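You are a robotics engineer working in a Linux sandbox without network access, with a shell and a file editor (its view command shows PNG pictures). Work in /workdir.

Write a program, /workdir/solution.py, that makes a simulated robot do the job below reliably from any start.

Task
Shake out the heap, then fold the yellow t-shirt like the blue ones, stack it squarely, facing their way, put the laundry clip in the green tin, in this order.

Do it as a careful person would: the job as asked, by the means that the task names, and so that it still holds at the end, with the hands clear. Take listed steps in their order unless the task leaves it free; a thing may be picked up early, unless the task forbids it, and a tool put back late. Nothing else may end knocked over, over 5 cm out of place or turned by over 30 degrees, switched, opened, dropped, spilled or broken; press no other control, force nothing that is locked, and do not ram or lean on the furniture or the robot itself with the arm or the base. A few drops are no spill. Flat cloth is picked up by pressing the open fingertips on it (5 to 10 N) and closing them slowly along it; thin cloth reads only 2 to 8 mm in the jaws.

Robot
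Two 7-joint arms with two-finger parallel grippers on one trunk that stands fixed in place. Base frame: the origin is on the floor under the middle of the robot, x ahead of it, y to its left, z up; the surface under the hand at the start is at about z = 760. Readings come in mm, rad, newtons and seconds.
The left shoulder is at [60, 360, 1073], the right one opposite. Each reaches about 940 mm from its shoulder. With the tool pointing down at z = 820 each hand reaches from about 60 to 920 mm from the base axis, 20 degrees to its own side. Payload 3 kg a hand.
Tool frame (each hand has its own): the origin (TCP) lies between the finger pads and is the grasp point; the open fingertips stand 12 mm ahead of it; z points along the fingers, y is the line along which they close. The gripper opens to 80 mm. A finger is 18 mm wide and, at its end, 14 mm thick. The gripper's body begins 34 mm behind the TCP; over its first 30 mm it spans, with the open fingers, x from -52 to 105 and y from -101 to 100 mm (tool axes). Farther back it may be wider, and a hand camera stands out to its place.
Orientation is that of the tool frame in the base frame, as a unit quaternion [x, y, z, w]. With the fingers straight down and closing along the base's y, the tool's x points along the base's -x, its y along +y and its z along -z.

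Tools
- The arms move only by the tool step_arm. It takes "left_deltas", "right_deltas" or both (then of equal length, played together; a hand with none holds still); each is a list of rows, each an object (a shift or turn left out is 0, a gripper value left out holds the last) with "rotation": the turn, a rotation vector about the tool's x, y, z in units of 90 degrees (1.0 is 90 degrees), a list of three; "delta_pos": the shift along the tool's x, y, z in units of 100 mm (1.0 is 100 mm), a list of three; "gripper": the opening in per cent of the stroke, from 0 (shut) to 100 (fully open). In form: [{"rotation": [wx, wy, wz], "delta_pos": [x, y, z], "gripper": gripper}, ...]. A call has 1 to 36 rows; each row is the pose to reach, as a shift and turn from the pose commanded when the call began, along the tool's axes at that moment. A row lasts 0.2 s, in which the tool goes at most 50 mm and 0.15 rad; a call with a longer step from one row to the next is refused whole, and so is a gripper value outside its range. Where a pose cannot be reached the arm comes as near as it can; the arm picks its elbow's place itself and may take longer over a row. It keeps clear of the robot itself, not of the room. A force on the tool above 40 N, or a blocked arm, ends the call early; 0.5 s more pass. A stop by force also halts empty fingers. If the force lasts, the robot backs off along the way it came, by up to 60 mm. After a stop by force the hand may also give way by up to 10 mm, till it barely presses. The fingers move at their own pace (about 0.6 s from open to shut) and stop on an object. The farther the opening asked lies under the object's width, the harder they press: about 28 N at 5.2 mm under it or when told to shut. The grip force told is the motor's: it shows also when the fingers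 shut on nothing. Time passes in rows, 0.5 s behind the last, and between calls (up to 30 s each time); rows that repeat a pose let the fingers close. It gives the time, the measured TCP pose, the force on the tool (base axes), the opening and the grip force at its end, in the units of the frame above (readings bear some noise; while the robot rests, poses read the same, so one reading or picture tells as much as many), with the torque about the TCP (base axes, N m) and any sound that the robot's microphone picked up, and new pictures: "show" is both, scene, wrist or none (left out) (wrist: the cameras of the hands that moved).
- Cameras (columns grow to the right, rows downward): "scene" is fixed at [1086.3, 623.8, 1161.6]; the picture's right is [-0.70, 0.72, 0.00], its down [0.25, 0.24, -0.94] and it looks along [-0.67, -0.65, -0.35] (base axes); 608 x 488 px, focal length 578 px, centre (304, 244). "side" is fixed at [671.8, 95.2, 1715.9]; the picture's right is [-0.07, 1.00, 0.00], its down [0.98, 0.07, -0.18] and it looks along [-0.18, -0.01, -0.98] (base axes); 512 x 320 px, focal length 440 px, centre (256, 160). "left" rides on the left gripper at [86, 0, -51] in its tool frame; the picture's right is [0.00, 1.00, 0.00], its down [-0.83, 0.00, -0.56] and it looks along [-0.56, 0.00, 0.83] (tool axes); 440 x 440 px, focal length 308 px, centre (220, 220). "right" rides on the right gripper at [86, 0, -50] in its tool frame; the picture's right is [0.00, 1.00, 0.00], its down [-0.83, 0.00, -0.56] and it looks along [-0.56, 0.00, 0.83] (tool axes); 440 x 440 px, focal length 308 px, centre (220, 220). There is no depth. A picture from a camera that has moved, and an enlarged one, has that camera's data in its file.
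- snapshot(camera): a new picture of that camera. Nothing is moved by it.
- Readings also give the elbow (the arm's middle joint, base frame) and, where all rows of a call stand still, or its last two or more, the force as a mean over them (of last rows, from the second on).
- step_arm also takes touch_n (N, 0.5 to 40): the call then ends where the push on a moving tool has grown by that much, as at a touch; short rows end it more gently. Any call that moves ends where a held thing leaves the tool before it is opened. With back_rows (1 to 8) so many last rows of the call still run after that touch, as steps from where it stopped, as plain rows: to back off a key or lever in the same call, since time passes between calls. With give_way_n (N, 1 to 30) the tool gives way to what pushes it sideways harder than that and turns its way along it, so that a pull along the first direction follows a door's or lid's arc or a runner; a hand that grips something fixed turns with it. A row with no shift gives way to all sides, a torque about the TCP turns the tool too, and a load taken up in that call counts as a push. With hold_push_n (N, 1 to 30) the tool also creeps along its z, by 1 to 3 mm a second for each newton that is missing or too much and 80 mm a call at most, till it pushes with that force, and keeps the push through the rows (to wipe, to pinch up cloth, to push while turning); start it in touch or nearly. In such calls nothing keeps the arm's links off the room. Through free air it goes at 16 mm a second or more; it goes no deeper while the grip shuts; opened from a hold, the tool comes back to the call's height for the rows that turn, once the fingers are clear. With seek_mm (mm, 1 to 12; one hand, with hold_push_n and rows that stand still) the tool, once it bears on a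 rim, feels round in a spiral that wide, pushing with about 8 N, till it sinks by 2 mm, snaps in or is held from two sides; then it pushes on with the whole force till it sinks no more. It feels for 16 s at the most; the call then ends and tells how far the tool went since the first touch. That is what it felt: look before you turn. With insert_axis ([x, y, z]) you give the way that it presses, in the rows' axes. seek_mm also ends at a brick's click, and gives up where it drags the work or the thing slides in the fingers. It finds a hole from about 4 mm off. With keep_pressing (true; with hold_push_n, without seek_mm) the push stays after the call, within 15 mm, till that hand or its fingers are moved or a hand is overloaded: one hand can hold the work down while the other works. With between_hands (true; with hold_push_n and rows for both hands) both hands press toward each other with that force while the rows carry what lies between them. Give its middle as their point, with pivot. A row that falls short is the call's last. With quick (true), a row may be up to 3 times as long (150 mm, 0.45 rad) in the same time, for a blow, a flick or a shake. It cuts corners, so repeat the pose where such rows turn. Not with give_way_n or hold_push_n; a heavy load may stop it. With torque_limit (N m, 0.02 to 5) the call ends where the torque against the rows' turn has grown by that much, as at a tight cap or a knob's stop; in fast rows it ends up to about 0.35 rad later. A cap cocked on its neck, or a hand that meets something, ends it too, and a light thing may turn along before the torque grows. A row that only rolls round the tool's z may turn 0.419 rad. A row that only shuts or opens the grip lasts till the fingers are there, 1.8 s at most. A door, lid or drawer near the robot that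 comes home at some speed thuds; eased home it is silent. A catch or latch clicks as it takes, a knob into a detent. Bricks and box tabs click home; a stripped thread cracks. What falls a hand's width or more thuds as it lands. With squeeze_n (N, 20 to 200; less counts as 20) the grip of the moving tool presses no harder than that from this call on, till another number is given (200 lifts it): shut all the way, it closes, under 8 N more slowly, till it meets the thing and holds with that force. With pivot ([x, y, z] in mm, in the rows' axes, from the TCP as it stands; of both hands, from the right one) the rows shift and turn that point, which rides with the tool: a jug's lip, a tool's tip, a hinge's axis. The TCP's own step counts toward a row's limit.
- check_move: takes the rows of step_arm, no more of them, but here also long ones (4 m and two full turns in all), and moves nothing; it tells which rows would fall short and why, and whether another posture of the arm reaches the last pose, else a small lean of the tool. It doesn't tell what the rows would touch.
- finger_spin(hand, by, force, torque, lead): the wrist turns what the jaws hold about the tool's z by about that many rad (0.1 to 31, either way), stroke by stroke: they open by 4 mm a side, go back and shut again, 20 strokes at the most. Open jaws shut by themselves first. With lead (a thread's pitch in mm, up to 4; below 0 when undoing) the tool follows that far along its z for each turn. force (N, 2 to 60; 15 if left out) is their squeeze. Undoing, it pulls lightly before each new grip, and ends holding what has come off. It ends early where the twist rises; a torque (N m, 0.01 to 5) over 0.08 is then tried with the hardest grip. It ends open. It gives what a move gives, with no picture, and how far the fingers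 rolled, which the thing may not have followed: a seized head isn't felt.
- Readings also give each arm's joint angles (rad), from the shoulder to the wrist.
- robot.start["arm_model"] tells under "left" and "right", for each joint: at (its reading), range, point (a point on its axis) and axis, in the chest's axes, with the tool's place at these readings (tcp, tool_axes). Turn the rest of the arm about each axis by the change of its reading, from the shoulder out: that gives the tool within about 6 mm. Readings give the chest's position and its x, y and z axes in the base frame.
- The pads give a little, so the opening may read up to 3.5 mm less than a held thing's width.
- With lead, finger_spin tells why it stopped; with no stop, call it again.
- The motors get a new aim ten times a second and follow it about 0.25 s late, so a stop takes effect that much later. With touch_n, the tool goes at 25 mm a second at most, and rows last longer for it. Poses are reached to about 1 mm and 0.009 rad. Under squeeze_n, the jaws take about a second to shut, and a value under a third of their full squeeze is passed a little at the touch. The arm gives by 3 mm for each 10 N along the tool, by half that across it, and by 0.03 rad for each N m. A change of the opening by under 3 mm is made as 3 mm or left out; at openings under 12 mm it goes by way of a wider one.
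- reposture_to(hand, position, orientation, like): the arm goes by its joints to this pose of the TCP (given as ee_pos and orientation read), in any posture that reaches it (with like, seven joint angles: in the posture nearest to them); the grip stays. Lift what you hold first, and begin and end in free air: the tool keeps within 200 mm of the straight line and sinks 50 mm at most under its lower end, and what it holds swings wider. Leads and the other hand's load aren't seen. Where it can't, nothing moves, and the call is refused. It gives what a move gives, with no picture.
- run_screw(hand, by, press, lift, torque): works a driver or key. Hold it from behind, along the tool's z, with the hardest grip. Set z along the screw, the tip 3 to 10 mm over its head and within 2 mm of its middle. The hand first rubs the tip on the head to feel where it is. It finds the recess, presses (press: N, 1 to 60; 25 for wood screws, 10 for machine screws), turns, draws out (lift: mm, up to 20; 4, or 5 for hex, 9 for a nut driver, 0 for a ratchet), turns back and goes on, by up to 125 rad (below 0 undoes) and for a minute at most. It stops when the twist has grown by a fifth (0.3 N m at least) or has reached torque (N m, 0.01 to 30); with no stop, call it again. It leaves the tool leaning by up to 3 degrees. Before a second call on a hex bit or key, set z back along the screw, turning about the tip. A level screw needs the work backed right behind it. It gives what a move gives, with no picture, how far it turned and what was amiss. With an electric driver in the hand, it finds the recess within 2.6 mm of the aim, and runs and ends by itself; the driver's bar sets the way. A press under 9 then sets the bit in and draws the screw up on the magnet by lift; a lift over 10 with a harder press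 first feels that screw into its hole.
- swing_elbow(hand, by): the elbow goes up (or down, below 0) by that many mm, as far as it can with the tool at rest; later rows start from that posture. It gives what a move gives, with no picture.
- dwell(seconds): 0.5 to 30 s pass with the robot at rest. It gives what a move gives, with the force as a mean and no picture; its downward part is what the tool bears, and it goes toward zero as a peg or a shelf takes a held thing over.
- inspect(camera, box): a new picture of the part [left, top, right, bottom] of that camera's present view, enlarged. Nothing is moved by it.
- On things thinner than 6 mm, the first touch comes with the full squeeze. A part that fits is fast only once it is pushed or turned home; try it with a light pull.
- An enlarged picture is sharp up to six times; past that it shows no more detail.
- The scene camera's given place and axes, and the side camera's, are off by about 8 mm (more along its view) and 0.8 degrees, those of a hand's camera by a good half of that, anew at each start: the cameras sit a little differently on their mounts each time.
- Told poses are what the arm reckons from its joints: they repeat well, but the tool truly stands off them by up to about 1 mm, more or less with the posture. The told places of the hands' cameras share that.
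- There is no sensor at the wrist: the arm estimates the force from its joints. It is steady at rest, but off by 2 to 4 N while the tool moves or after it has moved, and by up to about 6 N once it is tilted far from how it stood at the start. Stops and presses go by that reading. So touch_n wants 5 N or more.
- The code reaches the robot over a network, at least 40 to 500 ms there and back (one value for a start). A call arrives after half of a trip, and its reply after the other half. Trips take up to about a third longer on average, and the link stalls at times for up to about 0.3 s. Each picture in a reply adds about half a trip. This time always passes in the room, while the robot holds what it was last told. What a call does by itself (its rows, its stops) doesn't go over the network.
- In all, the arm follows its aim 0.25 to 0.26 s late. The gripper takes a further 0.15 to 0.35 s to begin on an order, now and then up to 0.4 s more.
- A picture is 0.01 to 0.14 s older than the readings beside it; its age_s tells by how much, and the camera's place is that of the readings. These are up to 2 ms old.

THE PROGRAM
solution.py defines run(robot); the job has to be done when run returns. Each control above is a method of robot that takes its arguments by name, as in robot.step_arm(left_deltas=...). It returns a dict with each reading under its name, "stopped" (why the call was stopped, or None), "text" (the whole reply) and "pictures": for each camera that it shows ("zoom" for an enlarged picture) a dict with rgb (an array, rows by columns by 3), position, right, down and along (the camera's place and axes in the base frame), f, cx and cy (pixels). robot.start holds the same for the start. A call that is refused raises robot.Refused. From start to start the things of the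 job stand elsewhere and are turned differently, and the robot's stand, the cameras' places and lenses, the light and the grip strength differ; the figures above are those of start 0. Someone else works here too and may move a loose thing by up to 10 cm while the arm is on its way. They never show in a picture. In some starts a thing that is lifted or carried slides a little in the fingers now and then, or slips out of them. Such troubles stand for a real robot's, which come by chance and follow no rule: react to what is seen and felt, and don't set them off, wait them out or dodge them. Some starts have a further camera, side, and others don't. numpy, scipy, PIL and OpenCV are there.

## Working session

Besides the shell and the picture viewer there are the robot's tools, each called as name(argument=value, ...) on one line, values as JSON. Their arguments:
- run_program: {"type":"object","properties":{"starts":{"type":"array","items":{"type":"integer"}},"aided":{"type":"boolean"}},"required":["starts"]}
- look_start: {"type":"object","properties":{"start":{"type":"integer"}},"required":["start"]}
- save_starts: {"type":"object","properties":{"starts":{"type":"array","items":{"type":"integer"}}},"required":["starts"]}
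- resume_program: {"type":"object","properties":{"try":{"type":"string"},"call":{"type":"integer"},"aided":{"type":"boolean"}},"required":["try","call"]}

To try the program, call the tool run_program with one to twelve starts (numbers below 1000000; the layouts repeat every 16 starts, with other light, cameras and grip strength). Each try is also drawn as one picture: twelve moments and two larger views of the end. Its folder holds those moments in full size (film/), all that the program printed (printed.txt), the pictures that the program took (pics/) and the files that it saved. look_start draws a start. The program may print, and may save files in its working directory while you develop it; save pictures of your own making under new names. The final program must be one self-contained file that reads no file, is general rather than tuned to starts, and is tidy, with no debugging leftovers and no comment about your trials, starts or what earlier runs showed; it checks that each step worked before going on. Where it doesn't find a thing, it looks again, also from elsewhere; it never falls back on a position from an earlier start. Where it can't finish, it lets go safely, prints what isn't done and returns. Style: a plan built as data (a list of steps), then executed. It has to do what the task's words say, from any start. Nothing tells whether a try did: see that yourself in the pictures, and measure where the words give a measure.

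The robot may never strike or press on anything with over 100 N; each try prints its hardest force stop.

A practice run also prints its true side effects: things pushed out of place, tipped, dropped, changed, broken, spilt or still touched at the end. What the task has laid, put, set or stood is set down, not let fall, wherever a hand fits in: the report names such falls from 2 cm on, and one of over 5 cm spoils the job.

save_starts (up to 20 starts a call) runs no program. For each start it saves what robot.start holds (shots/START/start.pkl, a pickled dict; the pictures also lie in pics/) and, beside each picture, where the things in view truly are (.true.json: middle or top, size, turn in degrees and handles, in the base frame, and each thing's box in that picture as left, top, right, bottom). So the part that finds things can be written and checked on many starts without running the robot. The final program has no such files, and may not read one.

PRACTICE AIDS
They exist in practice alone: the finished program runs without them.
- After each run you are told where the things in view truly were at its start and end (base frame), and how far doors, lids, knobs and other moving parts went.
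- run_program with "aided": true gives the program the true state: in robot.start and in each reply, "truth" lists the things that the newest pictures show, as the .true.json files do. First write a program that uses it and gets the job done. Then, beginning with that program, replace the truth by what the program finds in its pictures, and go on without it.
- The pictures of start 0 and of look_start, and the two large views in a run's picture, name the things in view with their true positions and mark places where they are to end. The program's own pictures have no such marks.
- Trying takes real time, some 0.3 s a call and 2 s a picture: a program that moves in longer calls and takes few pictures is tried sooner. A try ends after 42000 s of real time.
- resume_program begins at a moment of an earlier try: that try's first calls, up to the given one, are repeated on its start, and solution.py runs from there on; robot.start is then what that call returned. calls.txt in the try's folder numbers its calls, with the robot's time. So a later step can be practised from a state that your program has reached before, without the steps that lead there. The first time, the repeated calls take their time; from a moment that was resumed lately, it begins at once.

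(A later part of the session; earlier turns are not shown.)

```bash
cd /workdir; wc -l dev/f1.py dev/f2.py dev/f3.py dev/fdbg.py; cat mk.sh; cat dev/f1.py
```

```text
  230 dev/f1.py
  293 dev/f2.py
  559 dev/f3.py
   39 dev/fdbg.py
 1121 total
#!/bin/bash
# mk.sh dev | final
cd /workdir/dev
if [ "$1" = final ]; then cat f1.py f2.py f3.py | grep -v '#dbg' > /workdir/solution.py; else cat f1.py f2.py f3.py fdbg.py ${2:-} > /workdir/solution.py; fi
python3 -m py_compile /workdir/solution.py && echo built
"""Shakes out the yellow t-shirt, folds it onto the pile of blue ones and puts the laundry clip in the green tin.

The shirt is hung from both hands and trailed onto the table, first by its sleeves and then by its hem, till it lies
flat and face up. It is folded across by a pinch along its waist, and its sides are folded in as it is laid on the
pile. Both hands must reach the pile for that, so its tray is slid nearer and back again afterwards.

Lengths are in mm and angles in degrees, in the robot's base frame.
"""
from collections import namedtuple
from contextlib import suppress

import cv2
import numpy as np
from scipy import ndimage
from scipy.spatial.transform import Rotation

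X, Y, Z = np.eye(3)
HANDS = ("left", "right")
SIDE = {"left": 1.0, "right": -1.0}
SHOULDER = {hand: np.array([60.0, 360.0 * SIDE[hand], 1073.0]) for hand in HANDS}
FINGERS_DOWN = np.diag([-1.0, 1.0, -1.0])
WRIST_REACH = 706.0
CAMERA = np.array([86.0, 0.0, -51.0])
CAMERA_CORNERS = np.array([[x, y, z] for x, z in ((69, -62), (86, -50), (104, -38)) for y in (-22, 22)], float)
BODY_OUTLINE = np.array([[x, y] for x in (-34, 34) for y in (-101, -50, 0, 50, 101)], float)
TABLE = 760.0


class Trouble(Exception):
    """A step did not work out."""


def unit(v):
    return np.asarray(v, float) / max(np.linalg.norm(v), 1e-9)


def heading(yaw):
    return np.array([np.cos(np.radians(yaw)), np.sin(np.radians(yaw)), 0.0])


def bearing(v):
    return float(np.degrees(np.arctan2(v[1], v[0])))


def nearest(yaw, about, period=180.0):
    return (yaw - about + period / 2) % period - period / 2 + about


def level(p, z=0.0):
    return np.array([p[0], p[1], z], float)


def apart(p, q):
    return float(np.hypot(p[0] - q[0], p[1] - q[1]))


class Place(namedtuple("Place", "centre yaw")):
    """Where a thing lies on the table, and which way its own x axis points."""

    def at(self, ahead, left=0.0, z=0.0):
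        return level(self.centre, z) + ahead * heading(self.yaw) + left * heading(self.yaw + 90)

    def local(self, points):
        return (np.asarray(points)[..., :2] - self.centre[:2]) @ np.c_[heading(self.yaw), heading(self.yaw + 90)][:2]

    def covers(self, points, size, margin=0.0):
        return (np.abs(self.local(points)) < np.array(size[:2]) / 2 + margin).all(-1)


# ---------------------------------------------------------------- moving

def tool_axes(yaw, pitch=0.0, roll=0.0):
    """Fingers down, then pitched away from the camera's side, rolled, and turned about the vertical."""
    return Rotation.from_euler("ZXY", [yaw, roll, -pitch], degrees=True).as_matrix() @ FINGERS_DOWN


def stretch(hand, p, axes):
    """How far the wrist is from the shoulder with the tool at this pose."""
    out = p - 207.0 * axes[:, 2] - SHOULDER[hand]
    return np.linalg.norm(out - 88.0 * unit(out - (out @ axes[:, 2]) * axes[:, 2]))


def leaned(hand, p, axes):
    """The tool's axes, leaned away from the shoulder as far as it takes to reach p."""
    if stretch(hand, p, axes) <= WRIST_REACH:
        return axes
    hinge = unit(np.cross(axes[:, 2], p - SHOULDER[hand]))
    low, high = 0.0, 1.1
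    for _ in range(9):
        middle = (low + high) / 2
        if stretch(hand, p, Rotation.from_rotvec(hinge * middle).as_matrix() @ axes) > WRIST_REACH:
            low = middle
        else:
            high = middle
    return Rotation.from_rotvec(hinge * high).as_matrix() @ axes


def rotation_from(a, b):
    return Rotation.from_matrix(a.T @ b).as_rotvec()


def to(p=None, yaw=None, pitch=None, roll=None, grip=None):
    """One hand's part of a waypoint; what is left out stays as it is."""
    aim = [*([None] * 3 if p is None else p), yaw, pitch, roll]
    return np.array([np.nan if v is None else v for v in aim], float), grip


def pair(middle, span, turn=0.0, pitch=(0, 0), tilt=(0, 0), grip=None):
    """Both hands side by side with their cameras outward; turn swings the left one away from the robot.

    Pitch leans a hand toward its camera, tilt leans it toward the side that faced the robot before the turn.
    """
    half = heading(90 - turn) * span / 2
    return {hand: to(np.asarray(middle) + SIDE[hand] * half, -90 * SIDE[hand] - turn, p, t * SIDE[hand], grip)
            for hand, p, t in zip(HANDS, pitch, tilt)}


def paced(waypoint, step):
    """The waypoint, approached in rows of at most this length."""
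    return {**waypoint, "step": step}


PAUSE = {}
Row = namedtuple("Row", "p axes grip aim")


class Arms:
    """Plays waypoints, each a dict of to() by hand, as rows of step_arm."""

    def __init__(self, robot):
        self.robot = robot
        self.now = robot.start
        self.told = {hand: (self.position(hand), self.axes(hand)) for hand in HANDS}
        self.aim = {}
        for hand in HANDS:
            yaw, roll, pitch = Rotation.from_matrix(self.axes(hand) @ FINGERS_DOWN).as_euler("ZXY", degrees=True)
            self.aim[hand] = np.r_[self.position(hand), nearest(yaw, -45 * SIDE[hand], 360), -pitch, roll]

    def position(self, hand):
        return np.array(self.now[hand + "_ee_pos"], float)

    def axes(self, hand):
        return Rotation.from_quat(self.now[hand + "_orientation"]).as_matrix()

    def opening(self, hand):
        return self.now[hand + "_opening"]

    def shifted(self, shift, hands=HANDS, grip=None):
        return {hand: to(self.aim[hand][:3] + shift, grip=grip) for hand in hands}

    def rows(self, way, step, turn):
        hands = [hand for hand in HANDS if any(hand in waypoint for waypoint in way)]
        aim = {hand: self.aim[hand] for hand in hands}
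        last = {hand: self.told[hand] for hand in hands}
        rows = []
        for waypoint in way:
            wish = {hand: waypoint.get(hand, to()) for hand in hands}
            change = {hand: np.nan_to_num(wish[hand][0] - aim[hand]) for hand in hands}
            stride = waypoint.get("step", step)
            count = int(np.ceil(max(max(np.linalg.norm(c[:3]) / stride, np.radians(np.linalg.norm(c[3:])) / turn, 1)
                                    for c in change.values()) - 1e-6))
            for _ in range(count):
                aim = {hand: aim[hand] + change[hand] / count for hand in hands}
                pose = {hand: (a[:3], leaned(hand, a[:3], tool_axes(*a[3:]))) for hand, a in aim.items()}
                moves = {hand: (pose[hand][0] - last[hand][0], rotation_from(last[hand][1], pose[hand][1]))
                         for hand in hands}
                parts = int(np.ceil(max(max(np.linalg.norm(d) / (stride + 4), np.linalg.norm(r) / (turn + 0.008), 1)
                                        for d, r in moves.values())))
                for k in np.arange(1, parts + 1) / parts:
                    rows.append({hand: Row(last[hand][0] + k * d, last[hand][1] @ Rotation.from_rotvec(k * r).as_matrix(),
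                                           wish[hand][1], aim[hand]) for hand, (d, r) in moves.items()})
                last = pose
        return rows

    def delta(self, hand, row):
        p, axes = self.told[hand]
        delta = {"delta_pos": (axes.T @ (row.p - p) / 100).tolist(),
                 "rotation": (rotation_from(axes, row.axes) / (np.pi / 2)).tolist()}
        if row.grip is not None:
            delta["gripper"] = float(np.clip(row.grip / 0.8, 0, 100))
        return delta

    def miss(self, hand, row):
        """How far the hand is from a row; a turn counts as the travel of a point 150 mm away."""
        return max(np.linalg.norm(self.position(hand) - row.p),
                   150 * np.linalg.norm(rotation_from(self.axes(hand), row.axes)))

    def play(self, *way, step=45.0, turn=0.138, show="none", **options):
        """Tells whether the hands got to the last waypoint."""
        rows = self.rows(way, step, turn)
        pressing = "hold_push_n" in options
        for first in range(0, len(rows), 36):
            batch = rows[first:first + 36]
            deltas = {hand + "_deltas": [self.delta(hand, row[hand]) for row in batch] for hand in batch[0]}
            self.now = self.robot.step_arm(**deltas, **options, show=show if first + 36 >= len(rows) else "none")
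            arrived = not self.now["stopped"]
            for hand, row in batch[-1].items():
                self.aim[hand] = row.aim
                if self.now["stopped"] or pressing or self.miss(hand, row) > 14:
                    reached = min((row[hand] for row in batch), key=lambda row: self.miss(hand, row))
                    self.aim[hand] = np.r_[self.position(hand), reached.aim[3:]]
                    arrived &= pressing or self.miss(hand, row) < 30
                true_to_row = np.linalg.norm(rotation_from(self.axes(hand), row.axes)) < 0.03
                self.told[hand] = (self.position(hand), row.axes if true_to_row else self.axes(hand))
            if not arrived:
                return False
        return True

    def go(self, *way, **options):
        if not self.play(*way, **options):
            raise Trouble(self.now["stopped"] or "a hand did not get where it was sent")

    def fly(self, *way, step=90.0, **options):
        """A brisk move through free air."""
        self.go(*way, step=step, turn=0.3, quick=True, **options)

    def unwind(self):
        """Brings arms whose upper joints have wound up against each other back to the posture they began in."""
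        for hand in HANDS:
            like = np.array(self.robot.start[hand + "_joint angles"])
            if abs(self.now[hand + "_joint angles"][2] - like[2]) > 0.7:
                like[6] += SIDE[hand] * np.radians(self.aim[hand][3])
                with suppress(self.robot.Refused):
                    self.now = self.robot.reposture_to(hand=hand, position=self.position(hand).tolist(), like=like.tolist(),
                                                       orientation=list(self.now[hand + "_orientation"]))
                    self.told[hand] = (self.position(hand), self.axes(hand))
                log(self, 'unwind')  #dbg

    def view(self, hand):
        return self.now["pictures"][hand]
```

```bash
cd /workdir; cat dev/f3.py
```

```text
# ---------------------------------------------------------------- the job

SIZES = {"clip": CLIP_SIZE, "tin": TIN_SIZE, "pile": PILE_SIZE, "tray": TRAY_SIZE}
SEARCH_SPOTS = [(760, 330), (760, 560), (760, 100), (760, -130), (700, 760)]
FARTHEST_PINCH = 800
CROSS_FOLD = 25
PACKET_HALF_WIDTH = 88
PILE_TOP = TABLE + PILE_SIZE[2]


class Job:
    def __init__(self, robot):
        self.arms = Arms(robot)
        self.camera_error = np.zeros(2)
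        self.places = {}
        self.home = {}
        self.edge = self.dock = self.fold_line = self.shirt = None
        self.heaped = True
        self.shakes = 0

    @property
    def rim(self):
        """The y of the basket's left rim."""
        return self.places["basket"].at(0, BASKET_SIZE[1] / 2)[1]

    @property
    def lane(self):
        """The y of the middle of the free table between the basket and the tray."""
        left = self.places["tray"].at(-TRAY_SIZE[0] / 2, -TRAY_SIZE[1] / 2)[1]
        return max((self.rim + left) / 2, left - 225)

    # Looking

    def picture(self, hand):
        picture = dict(self.arms.view(hand))
        if hand == "left":
            picture["position"] = picture["position"] - self.arms.axes(hand)[:, :2] @ self.camera_error
        return picture

    def clear(self):
        """A waypoint that takes both hands straight up, above all things on the table."""
        return {hand: to(level(aim, max(aim[2], TABLE + 150))) for hand, aim in self.arms.aim.items()}

    def look(self, hand, p, yaw=0.0, pitch=0.0):
        """A picture with the hand at this pose; the other hand makes room."""
        other = HANDS[hand == "left"]
        aside = p[1] - SIDE[hand] * max(400, SIDE[hand] * (p[1] - self.arms.aim[other][1]))
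        self.arms.play(self.clear(), {hand: to(p, yaw, pitch, 0, 80), other: to([560, aside, 1100], 0, 0, 0, 80)}, PAUSE,
                       step=90, turn=0.3, quick=True, show="wrist")
        return self.picture(hand)

    def peer(self, spot, height, yaw=0.0, hand="left"):
        """A slanting picture with the spot in its middle."""
        return self.look(hand, level(spot, TABLE + height) - heading(yaw) * (0.68 * height - 52), yaw)

    def view_pile(self):
        """A picture from straight above the pile."""
        mark('overlook')  #dbg
        return self.look("left", self.places["tray"].at(0, 0, PILE_TOP + 340) - tool_axes(-90, -34) @ CAMERA, -90, -34)

    def find(self, name, picture, near):
        if name == "tray":
            return find_tray(picture, near, self.edge)
        return {"clip": find_clip, "tin": find_tin, "pile": find_pile}[name](picture, near)

    def search(self, name):
        """Looks along the table from high up till the thing shows, and notes what else is in view."""
        last = [self.places[name].centre] if name in self.places else []
        for spot in last + SEARCH_SPOTS:
            picture = self.peer(spot, 360)
            self.edge = self.edge or find_table_edge(picture)
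            wanted = {"clip", "tin", "pile"} - set(self.places) | {name}
            found = {thing: self.find(thing, picture, spot) for thing in wanted}
            self.places.update({thing: place for thing, place in found.items() if place})
            if found[name]:
                return
        raise Trouble(f"the {name} is not in view")

    def locate(self, name, yaw=0.0):
        """Where the thing is now, from a close look."""
        for attempt in range(3):
            if attempt or name not in self.places:
                self.search(name)
            last = self.places[name]
            spot = last.at(-100) if name == "tray" else last.centre
            place = self.find(name, self.peer(spot, 200 + SIZES[name][2], yaw), last.centre)
            if place:
                self.places[name] = place
                compare(self, name, place)  #dbg
                return place
        raise Trouble(f"the {name} is not in view")

    def view_shirt(self, hands=("left",), z=TABLE + 4):
        mark('look')  #dbg
        self.arms.play(self.clear(), pair(level(self.shirt, 1080), 330, grip=80), PAUSE,
                       step=90, turn=0.3, quick=True, show="wrist")
        cloth = Cloth([self.picture(hand) for hand in hands], self.shirt, z, self.edge)
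        self.shirt = cloth.points.mean(0)
        self.arms.unwind()
        return cloth

    def find_shirt(self):
        for spot in [(760, 0), (760, -300), (760, 300)]:
            area = Map(spot, 260, 330)
            picture = self.peer(spot, 360, hand="right")
            cloth = area.lay(picture, shirt_in(picture), TABLE + 40) > 0.5
            if cloth.sum() * CELL ** 2 > 12000:
                return area.xy[cloth].mean(0)
        raise Trouble("the shirt is not in view")

    def calibrate(self):
        """Looks at the tin from two sides, which tells how far the left camera sits off its told place."""
        for _ in range(2):
            (first, a), (second, b) = [(self.locate("tin", yaw).centre[:2], self.arms.axes("left")[:2, :2])
                                       for yaw in (0, -90)]
            error = np.linalg.solve(a - b, first - second)
            note('camera error', error.round(1))  #dbg
            if np.linalg.norm(error) < 20:
                self.camera_error += error
                return

    def survey(self):
        self.shirt = self.find_shirt()
        beside = self.shirt - [10, 340]
        basket = find_basket(self.peer(beside, 400, hand="right"), beside)
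        self.places["basket"] = basket or Place(level(beside - [0, 300]), 0.0)
        compare(self, 'basket', self.places["basket"])  #dbg
        self.search("pile")
        if self.edge is None:
            raise Trouble("the table's edge is not in view")
        self.calibrate()
        self.places["tray"] = self.places["pile"]
        self.home["tray"] = self.locate("tray")
        self.fold_line = max(self.rim + 32, -125)
        self.dock = Place(np.array([self.edge + 145, self.fold_line + 385, 0]), 10.0)
        note('edge', self.edge, 'rim', self.rim, 'fold', self.fold_line, 'shirt', self.shirt)  #dbg

    # The clip, the tin and the tray

    def carry_clip(self, goal, floor):
        """Takes the clip and sets it down at the goal, on a floor this far above the table."""
        arms = self.arms
        clip = self.locate("clip")
        yaw = nearest(clip.yaw, -45)
        mark('over clip')  #dbg
        arms.fly({"left": to(clip.at(0, 0, TABLE + 110), yaw, grip=50)}, PAUSE, show="wrist")
        seen = find_clip(self.picture("left"), clip.centre)
        if not seen or apart(seen.centre, clip.centre) > 12:
            raise Trouble("the clip has moved")
        arms.go({"left": to(seen.at(0, 0, TABLE + 36))}, step=40)
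        arms.go({"left": to(seen.at(0, 0, TABLE + 17))}, step=10, touch_n=10)
        mark('clip')  #dbg
        arms.go({"left": to(grip=0)})
        if not 10 < arms.opening("left") < 28:
            raise Trouble("the clip is not in the fingers")
        arms.go({"left": to(seen.at(0, 0, TABLE + 62))}, {"left": to(goal.at(0, 0, TABLE + 62), nearest(goal.yaw, -45))})
        arms.play({"left": to(goal.at(0, 0, TABLE + 18 + floor))}, step=10, touch_n=10)
        if arms.opening("left") < 10:
            raise Trouble("the clip has slipped out")
        arms.go({"left": to(grip=30)}, {"left": to(goal.at(0, 0, TABLE + 110))})
        self.places["clip"] = goal

    def shift_tin(self, goal):
        """Draws the tin along the table by its end wall, with the fingers inside it."""
        for _ in range(4):
            tin = self.locate("tin", -90)
            self.home.setdefault("tin", tin)
            if apart(tin.centre, goal.centre) < 20:
                return
            end = np.sign(tin.local(goal.centre)[0])
            aim = Place(goal.centre, nearest(goal.yaw, tin.yaw))
            mark('tin')  #dbg
            self.arms.fly({"left": to(tin.at(20 * end, 0, TABLE + 90), tin.yaw, grip=22)},
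                          paced({"left": to(tin.at(20 * end, 0, TABLE + 24))}, 25),
                          paced({"left": to(aim.at(45 * end, 0, TABLE + 24), aim.yaw)}, 20),
                          {"left": to(aim.at(35 * end, 0, TABLE + 26))}, {"left": to(aim.at(35 * end, 0, TABLE + 90))})
            self.places["tin"] = aim
        raise Trouble("the tin does not go where it should")

    def pull_tray(self, tray, goal):
        """Hooks both fingertips behind the tray's near rim, toward the side that it is to go to, and draws it."""
        arms = self.arms
        back, left = tray.local(goal.centre) * [-1, 1]
        left = np.clip(130 * left / max(back, 1), -48, 48)

        def at(place, ahead, height):
            return {"left": to(place.at(ahead, left, TABLE + height), place.yaw, 20, 0, 80)}

        arms.fly(at(tray, -180, 130), paced(at(tray, -156, 66), 40))
        arms.go(paced(at(tray, -143, 32), 18), at(tray, -113, 28), PAUSE, at(tray, -122, 28), step=12)
        mark('hooked!')  #dbg
        arms.play(at(tray, -122, 20.5), step=5, touch_n=8)
        if arms.position("left")[2] < TABLE + 23:
            mark('slid!')  #dbg
            arms.go(at(goal, -122, 20.5), step=15)
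            tray = goal
        arms.go(at(tray, -121, 32), at(tray, -160, 110))
        return tray

    def push_tray(self, tray, distance, yaw):
        """Pushes the tray ahead with both fingertips against the lowest shirt, turning it to the yaw on the way."""
        goal = Place(tray.centre + distance * heading((tray.yaw + yaw) / 2), yaw)
        left = np.clip(-170 * (yaw - tray.yaw) / distance, -35, 35)

        def at(place, ahead, height):
            return {"left": to(place.at(ahead, left, TABLE + height), place.yaw, 26, 0, 80)}

        self.arms.fly(at(tray, -180, 130), paced(at(tray, -156, 66), 40))
        mark('pushed!')  #dbg
        self.arms.go(paced(at(tray, -143, 32), 18), at(tray, -121, 28), at(tray, -115, 24), at(goal, -109, 24), step=15)
        self.arms.go(at(goal, -121, 32), at(goal, -160, 110))
        return goal

    def slide_tray(self, goal, slack):
        """Pushes or pulls the tray till it stands at the goal; a way to the side takes a pull and a push."""
        for _ in range(6):
            tray = self.locate("tray")
            ahead, left = (goal.centre - tray.centre)[:2]
            if np.hypot(ahead, left) < slack and abs(tray.yaw - goal.yaw) < 0.6 * slack:
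                return
            nearer = goal.centre - X * max(0, ahead + 0.7 * abs(left))
            if ahead > max(abs(left), 5):
                self.places["tray"] = self.push_tray(tray, ahead, goal.yaw)
            elif nearer[0] < self.dock.centre[0] - 12:
                self.places["tray"] = self.push_tray(tray, abs(left) + 10, goal.yaw)
            else:
                self.places["tray"] = self.pull_tray(tray, Place(nearer, goal.yaw))
        raise Trouble("the tray does not go where it should")

    def make_room(self):
        """Moves the tin out of the tray's way."""
        tin = self.places["tin"]
        free = max(self.dock.centre[1] + 255, self.home["tray"].centre[1] + 185)
        if tin.centre[1] < free:
            self.shift_tin(Place(np.array([tin.centre[0], free + 20, 0]), tin.yaw))

    def set_clip_aside(self):
        self.carry_clip(Place(np.array([self.edge + 90, self.places["tin"].centre[1] + 130, 0]), 0.0), 0)

    def widen_lane(self):
        """Has the tray stand back from the shirt's room, and farther to the left than at first if need be."""
        goal = self.home["tray"]
        if goal.centre[1] < self.dock.centre[1] - 10:
            goal = Place(self.dock.centre + [50, 20, 0], 5.0)
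        if apart(self.places["tray"].centre, goal.centre) > 10:
            self.slide_tray(goal, 30)

    def fetch_tray(self):
        self.slide_tray(self.dock, 18)

    def return_tray(self):
        home = self.home["tray"]
        self.slide_tray(Place(home.centre - 6 * X, home.yaw), 24)
        report(self)  #dbg

    def return_tin(self):
        if "tin" in self.home:
            self.shift_tin(self.home["tin"])

    def stow_clip(self):
        self.carry_clip(self.locate("tin", -90), 5)
        tin = self.locate("tin", -90)
        clip = find_clip(self.picture("left"), tin.centre)
        if not clip or not tin.covers(clip.centre, TIN_SIZE, -12):
            raise Trouble("the clip is not in the tin")

    # The shirt

    def camera_pitch(self, place, pitch):
        """The pitch, lessened till the camera of a hand that pinches here clears the basket and the pile."""
        while pitch > -12:
            corners = place.at(0, 0, TABLE + 14) + CAMERA_CORNERS @ tool_axes(place.yaw, pitch).T
            if not any((self.places[name].covers(corners, size, margin) & (corners[:, 2] < TABLE + size[2] + 3)).any()
                       for name, size, margin in (("basket", BASKET_SIZE, 10), ("tray", PILE_SIZE, 2))):
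                break
            pitch -= 1
        return pitch

    def hand_fits(self, spots, yaw):
        """Whether a hand that pinches at these spots keeps off the basket and the things at the back of the table."""
        outline = spots[..., None, :2] + BODY_OUTLINE @ np.array([heading(yaw), heading(yaw + 90)])[:, :2]
        return ~self.places["basket"].covers(outline, BASKET_SIZE, 6).any(-1) & (spots[..., 0] < FARTHEST_PINCH)

    def pinch(self, holds, gap, force=7, pitch=(0, 0), feel=4, floor=TABLE):
        """Presses the open fingertips on the cloth, feeling the last of the way, and closes them along it.

        A hand that gets nothing tries again, wider and harder.
        """
        if max(hold.centre[0] for hold in holds.values()) > FARTHEST_PINCH + 15:
            raise Trouble("the shirt is out of reach")
        pitches = {hand: self.camera_pitch(hold, wish) for (hand, hold), wish in zip(holds.items(), pitch)}
        note('pinch', holds, pitches)  #dbg

        def short_by(distance):
            return {hand: to(hold.at(0, 0, floor + 15) - distance * tool_axes(hold.yaw, pitches[hand])[:, 2],
                             hold.yaw, pitches[hand], 0, gap) for hand, hold in holds.items()}

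        mark('over')  #dbg
        self.arms.fly(short_by(155), paced(short_by(feel + 50), 50), paced(short_by(feel), 25))
        for _ in range(3):
            mark('pinched!')  #dbg
            grips = [gap] * (5 + feel // 3) + [0]
            self.arms.go(*[{hand: to(grip=grip) for hand in holds} for grip in grips], hold_push_n=force)
            holds = {hand: hold for hand, hold in holds.items() if self.arms.opening(hand) < 1.5}
            if not holds:
                return
            note('TROUBLE again', list(holds))  #dbg
            gap, force = gap + 6, force + 2
            self.arms.go(short_by(feel + 8), PAUSE, PAUSE, short_by(feel))
        raise Trouble("the fingers get no cloth")

    def check_hold(self):
        for hand in HANDS:
            if self.arms.opening(hand) < 0.8:
                raise Trouble(f"the {hand} hand holds no cloth")

    def shake(self, stroke, times):
        mark('shaken!')  #dbg
        self.arms.go(*[self.arms.shifted(np.array(stroke) * k) for k in [1, 0] * times + [0]],
                     step=140, turn=0.43, quick=True)
        self.check_hold()

    def let_go(self, gap=45):
        return {hand: to(grip=gap) for hand in HANDS}

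    def shake_out(self):
        """Hangs the shirt by two of its tips, shakes it and trails it onto the table, the hem nearest."""
        arms, cloth = self.arms, self.view_shirt(HANDS)
        tips = cloth.outer_tips() if self.heaped else cloth.tail_and_end()
        margin = 7 + 2 * (self.shakes % 3)
        self.shakes += 1
        holds = {hand: cloth.hold_near(tip, -90 * SIDE[hand], 40, margin, self.hand_fits) for hand, tip in zip(HANDS, tips)}
        span = min(apart(holds["left"].centre, holds["right"].centre), 340)

        def at(x, z, span):
            return pair([x, self.lane, z], span)

        self.pinch(holds, 40, pitch=(10, 10), feel=28)
        mark('hang')  #dbg
        arms.fly(arms.shifted(130 * Z), at(660, 1050, span), at(520, 1170, span), step=70)
        mark('widened')  #dbg
        taut = not arms.play(at(520, 1170, 378), step=15, touch_n=7)
        self.check_hold()
        span = apart(arms.position("left"), arms.position("right")) - 14 * taut
        arms.go(at(520, 1170, span))
        self.shake((40, 0, -70), 3)
        mark('trail!')  #dbg
        arms.go(paced(at(self.edge - 58, 960, span), 80), at(680, 880, span), at(self.edge + 212, 900, span),
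                step=55, quick=True)
        span = min(span, 250)
        arms.go(at(self.edge + 252, 822, span), self.let_go(), at(self.edge + 245, 910, span))
        self.shirt, self.heaped = np.array([670, self.lane]), False

    def spread(self):
        """Hangs the shirt by the corners of its hem and lays it out toward the side that brings its front up."""
        arms = self.arms
        found = self.view_shirt().hem()
        if not found:
            raise Trouble("the hem does not lie flat")
        hem, width = found
        inset = max(32, self.edge + 36 - hem.centre[0])
        reach = {hand: width / 2 - 18 for hand in HANDS}
        while self.places["tray"].covers(hem.at(inset + 32, reach["left"]), TRAY_SIZE, 16):
            reach["left"] -= 4
        span = min(sum(reach.values()) - 5, 258)

        def at(x, z):
            return pair([x, self.lane, z], span)

        self.pinch({hand: Place(hem.at(inset, SIDE[hand] * reach[hand]), hem.yaw - 90 * SIDE[hand]) for hand in HANDS}, 36)
        mark('hang')  #dbg
        arms.fly(arms.shifted(100 * Z), at(620, 1100), at(500, 1210), step=70)
        self.shake((40, 0, -60), 2)
        mark('trail!')  #dbg
        arms.go(paced(at(self.edge - 58, 990), 80), at(680, 915), at(765, 920), step=55, quick=True, show="wrist")
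        self.check_hold()
        pictures = [self.picture(hand) for hand in HANDS]
        if sum(map(print_spots, pictures)) >= 3:
            mark('forward!')  #dbg
            arms.go(at(808, 895), at(815, 815))
        elif not hangs_across(pictures, (self.edge + 25, self.lane - 110), (self.edge + 25, self.lane + 110)):
            raise Trouble("the shirt does not hang by its hem")
        else:
            mark('lifted!')  #dbg
            arms.fly(at(780, 1060), at(862, 1185), PAUSE, step=60)
            mark('draped!')  #dbg
            arms.go(at(862, 1150), at(460, 800))
        arms.go(self.let_go(), arms.shifted(100 * Z))
        self.shirt = np.array([690, self.lane])

    def fold_across(self):
        """Lifts the shirt by a ridge across its waist, turns it and lays it down with the collar to the left."""
        arms, cloth = self.arms, self.view_shirt()
        shirt = cloth.face((0, 180), 0.75)
        if not shirt:
            raise Trouble("the shirt's front does not show")
        waist = Place(shirt.at(-CROSS_FOLD), nearest(shirt.yaw, 0))
        reach = {hand: cloth.extent(waist.centre, heading(waist.yaw + 90 * SIDE[hand])) - 26 for hand in HANDS}
        note('shirt', shirt, reach)  #dbg
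        if not all(105 < r < 165 for r in reach.values()):
            raise Trouble("the shirt does not lie flat")
        reach = {hand: min(r, 136) for hand, r in reach.items()}
        self.pinch({hand: Place(waist.at(0, SIDE[hand] * reach[hand]), waist.yaw - 90 * SIDE[hand]) for hand in HANDS}, 36)
        span = sum(reach.values())
        sense = -1 if np.cos(np.radians(shirt.yaw)) > 0 else 1
        x = self.edge + 102 + sense * (reach["left"] - reach["right"]) / 2

        def at(y, z, share=1.0, lean=1.0):
            pitch, tilt = (0, share * (20 - 5 * lean)), np.array([20, -30]) * min(1, 1.5 * share) * lean
            return pair([x, y, z], span, 90 * sense * share, pitch[::sense], tilt[::sense])

        mark('hang')  #dbg
        arms.fly(arms.shifted(50 * Z), at(self.lane, 1060, 0), step=55)
        self.shake((0, 0, -40), 1)
        start = self.fold_line + 240
        mark('turned!')  #dbg
        arms.go(*[at(self.lane + (start - self.lane) * k, 1060 - 55 * k, k) for k in (0.25, 0.5, 0.75, 1)], step=40)
        self.check_hold()
        mark('folded!')  #dbg
        arms.go(at(self.fold_line + 135, 900, lean=0.8), at(self.fold_line + 50, 825, lean=0.25),
                paced(at(self.fold_line + 8, 796, lean=0.0), 25), step=40)
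        arms.go(self.let_go(40), arms.shifted(130 * Z))
        self.part()
        self.shirt = np.array([self.edge + 127, self.fold_line + 110])
        shirt = self.view_shirt(z=TABLE + 7).face([90], 0.45)
        if not shirt:
            raise Trouble("the folded shirt's front does not show")
        self.dock.centre[1] = shirt.at(150, -PACKET_HALF_WIDTH)[1] + 214

    def part(self):
        """Takes the hands away from each other, each to its own side."""
        self.arms.fly({hand: to(aim[:3] + 170 * SIDE[hand] * Y + 60 * Z) for hand, aim in self.arms.aim.items()})

    def fold_onto_pile(self):
        """Lifts the shirt by a ridge along one side of the collar, and lays it to and fro on the pile."""
        pile = self.places["pile"] = find_pile(self.view_pile(), self.places["tray"].centre) or self.places["tray"]
        compare(self, 'pile', pile)  #dbg
        arms, cloth = self.arms, self.view_shirt(z=TABLE + 7)
        shirt = cloth.face([90], 0.45)
        if not shirt:
            raise Trouble("the shirt's front does not show")
        fold = 60 - cloth.extent(shirt.at(60, -PACKET_HALF_WIDTH), -heading(shirt.yaw))
        note('half', shirt, fold)  #dbg
        along = {"left": 150, "right": min(fold + 24, 8)}
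        self.pinch({hand: Place(shirt.at(along[hand], -PACKET_HALF_WIDTH), shirt.yaw - 90 - 90 * SIDE[hand])
                    for hand in HANDS}, 60, 10, pitch=(15, 8), feel=10)
        span = along["left"] - along["right"]
        ahead = (sum(along.values()) - COLLAR_TIP - fold) / 2
        start = level(shirt.at(80), 1165)

        def over(left, height, tilt=(12, -42), skew=0):
            return pair(pile.at(ahead + DRIFT * (left + 10 if skew else 88) / 150, left, PILE_TOP + height), span, 90 - pile.yaw - skew, (10, 24), tilt)

        def turning(k):
            return pair(start + k * (pile.at(ahead, -50, 1165) - start), span, (90 - pile.yaw) * k,
                        (15 - 5 * k, 15 + 9 * k), np.array([12, -42]) * min(1, 1.5 * k))

        mark('hang')  #dbg
        arms.go(arms.shifted(40 * Z), turning(0))
        self.shake((0, 0, -40), 1)
        mark('turned!')  #dbg
        arms.go(*[turning(k) for k in (0.25, 0.5, 0.75, 1)], PAUSE, step=35)
        self.check_hold()
        mark('apex!')  #dbg
        arms.go(over(APEX - 98, 320), over(APEX - 23, 235), over(APEX, 190), step=30)
        mark('laid!')  #dbg
        arms.go(over(-48, 60, (5, -35), SKEW), paced(over(-66, 28, (0, -30), SKEW), 15), step=30)
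        mark('released!')  #dbg
        arms.go(self.let_go(30), paced(over(-82, 50, (0, -30), SKEW), 14), over(-100, 130, (0, -30), SKEW))
        self.part()
        self.shirt = pile.centre[:2]
        self.check_stack()

    def check_stack(self):
        """The shirt has to lie on the pile edge to edge, with its front up and its collar over theirs."""
        pile = self.places["pile"]
        cloth = Cloth([self.view_pile()], pile.centre, PILE_TOP + 22, self.edge)
        low, high = np.percentile(pile.local(cloth.points), [0.5, 99.5], axis=0)
        shirt = cloth.face([pile.yaw], 0.4)
        note('stack', low, high, shirt and (pile.local(shirt.at(100)), round(shirt.yaw - pile.yaw)))  #dbg
        report(self)  #dbg
        flush = np.abs(np.array([-low, high]) - np.array(PILE_SIZE[:2]) / 2).max() < 25
        if not (flush and shirt and abs(shirt.yaw - pile.yaw) < 15 and abs(pile.local(shirt.at(100))[1]) < 28):
            raise Trouble("the shirt does not lie squarely on the pile")

    def clear_pile(self):
        """Takes a shirt that lies badly on the pile off it again."""
        pile = self.places["tray"]
        if pile.covers(self.shirt, TRAY_SIZE):
            cloth = self.view_shirt(HANDS, PILE_TOP + 14)
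            hold = cloth.hold_near(pile.at(50, -55)[:2], 90, 60, 20, self.hand_fits)
            self.arms.fly({"left": to(pile.at(0, 330, 1080))})
            self.pinch({"right": hold}, 60, pitch=[10], feel=45, floor=PILE_TOP)
            self.lay_down(["right"])

    def lay_down(self, holding):
        """Lowers the shirt into a heap on the free table."""
        arms = self.arms
        arms.play({hand: to(level(aim, max(aim[2], 1200))) for hand, aim in arms.aim.items()})
        middle, span = (self.lane, 170) if len(holding) == 2 else (self.lane - 165 * SIDE[holding[0]], 330)
        low = pair([750, middle, TABLE + 70], span)
        arms.play(pair([685, middle, 1200], span), {hand: low[hand] for hand in holding})
        arms.play(self.let_go(), self.clear())
        self.shirt, self.heaped = np.array([690, self.lane]), True

    def recover(self):
        """Lays down what the hands hold, opens them a little and takes them up."""
        arms = self.arms
        holding = [hand for hand in HANDS if 0.8 < arms.opening(hand) < 14 and arms.aim[hand][2] > TABLE + 60]
        if holding:
            self.lay_down(holding)
        arms.play({hand: to(grip=max(30, arms.opening(hand))) for hand in HANDS}, self.clear())


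APEX, SKEW, DRIFT = 78, 3, 0
Step = namedtuple("Step", "name action tries back_to else_to", defaults=(3, None, None))

PLAN = [
    Step("find the things", Job.survey),
    Step("make room for the tray", Job.make_room, else_to="set the clip aside"),
    Step("set the clip aside", Job.set_clip_aside, else_to="clear the pile"),
    Step("clear the pile", Job.clear_pile, else_to="slide the pile back"),
    Step("make room for the shirt", Job.widen_lane, else_to="slide the pile back"),
    Step("shake out the heap", Job.shake_out, 7, else_to="slide the pile back"),
    Step("spread the shirt face up", Job.spread, 10, "shake out the heap", "slide the pile back"),
    Step("fold the shirt across", Job.fold_across, 4, "shake out the heap", "slide the pile back"),
    Step("bring the pile near", Job.fetch_tray, else_to="slide the pile back"),
    Step("fold the shirt onto the pile", Job.fold_onto_pile, 3, "clear the pile", "slide the pile back"),
    Step("slide the pile back", Job.return_tray, else_to="put the tin back"),
    Step("put the tin back", Job.return_tin, else_to="put the clip in the tin"),
    Step("put the clip in the tin", Job.stow_clip),
]


def run(robot):
    """Carries out the plan. A step that fails is tried again from back_to; one that is given up leads to else_to."""
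    job = Job(robot)
    setup(job)  #dbg
    names = [step.name for step in PLAN]
    failures = dict.fromkeys(names, 0)
    index = 0
    while index < len(PLAN):
        step = PLAN[index]
        note('STEP', step.name)  #dbg
        try:
            step.action(job)
            index += 1
        except (Trouble, robot.Refused) as trouble:
            note('TROUBLE', trouble)  #dbg
            job.recover()
            failures[step.name] += 1
            if failures[step.name] < step.tries:
                index = names.index(step.back_to or step.name)
            else:
                onward = names.index(step.else_to) if step.else_to else len(PLAN)
                print(f"Not done: {', '.join(names[index:onward])} ({trouble})")
                index = onward
```

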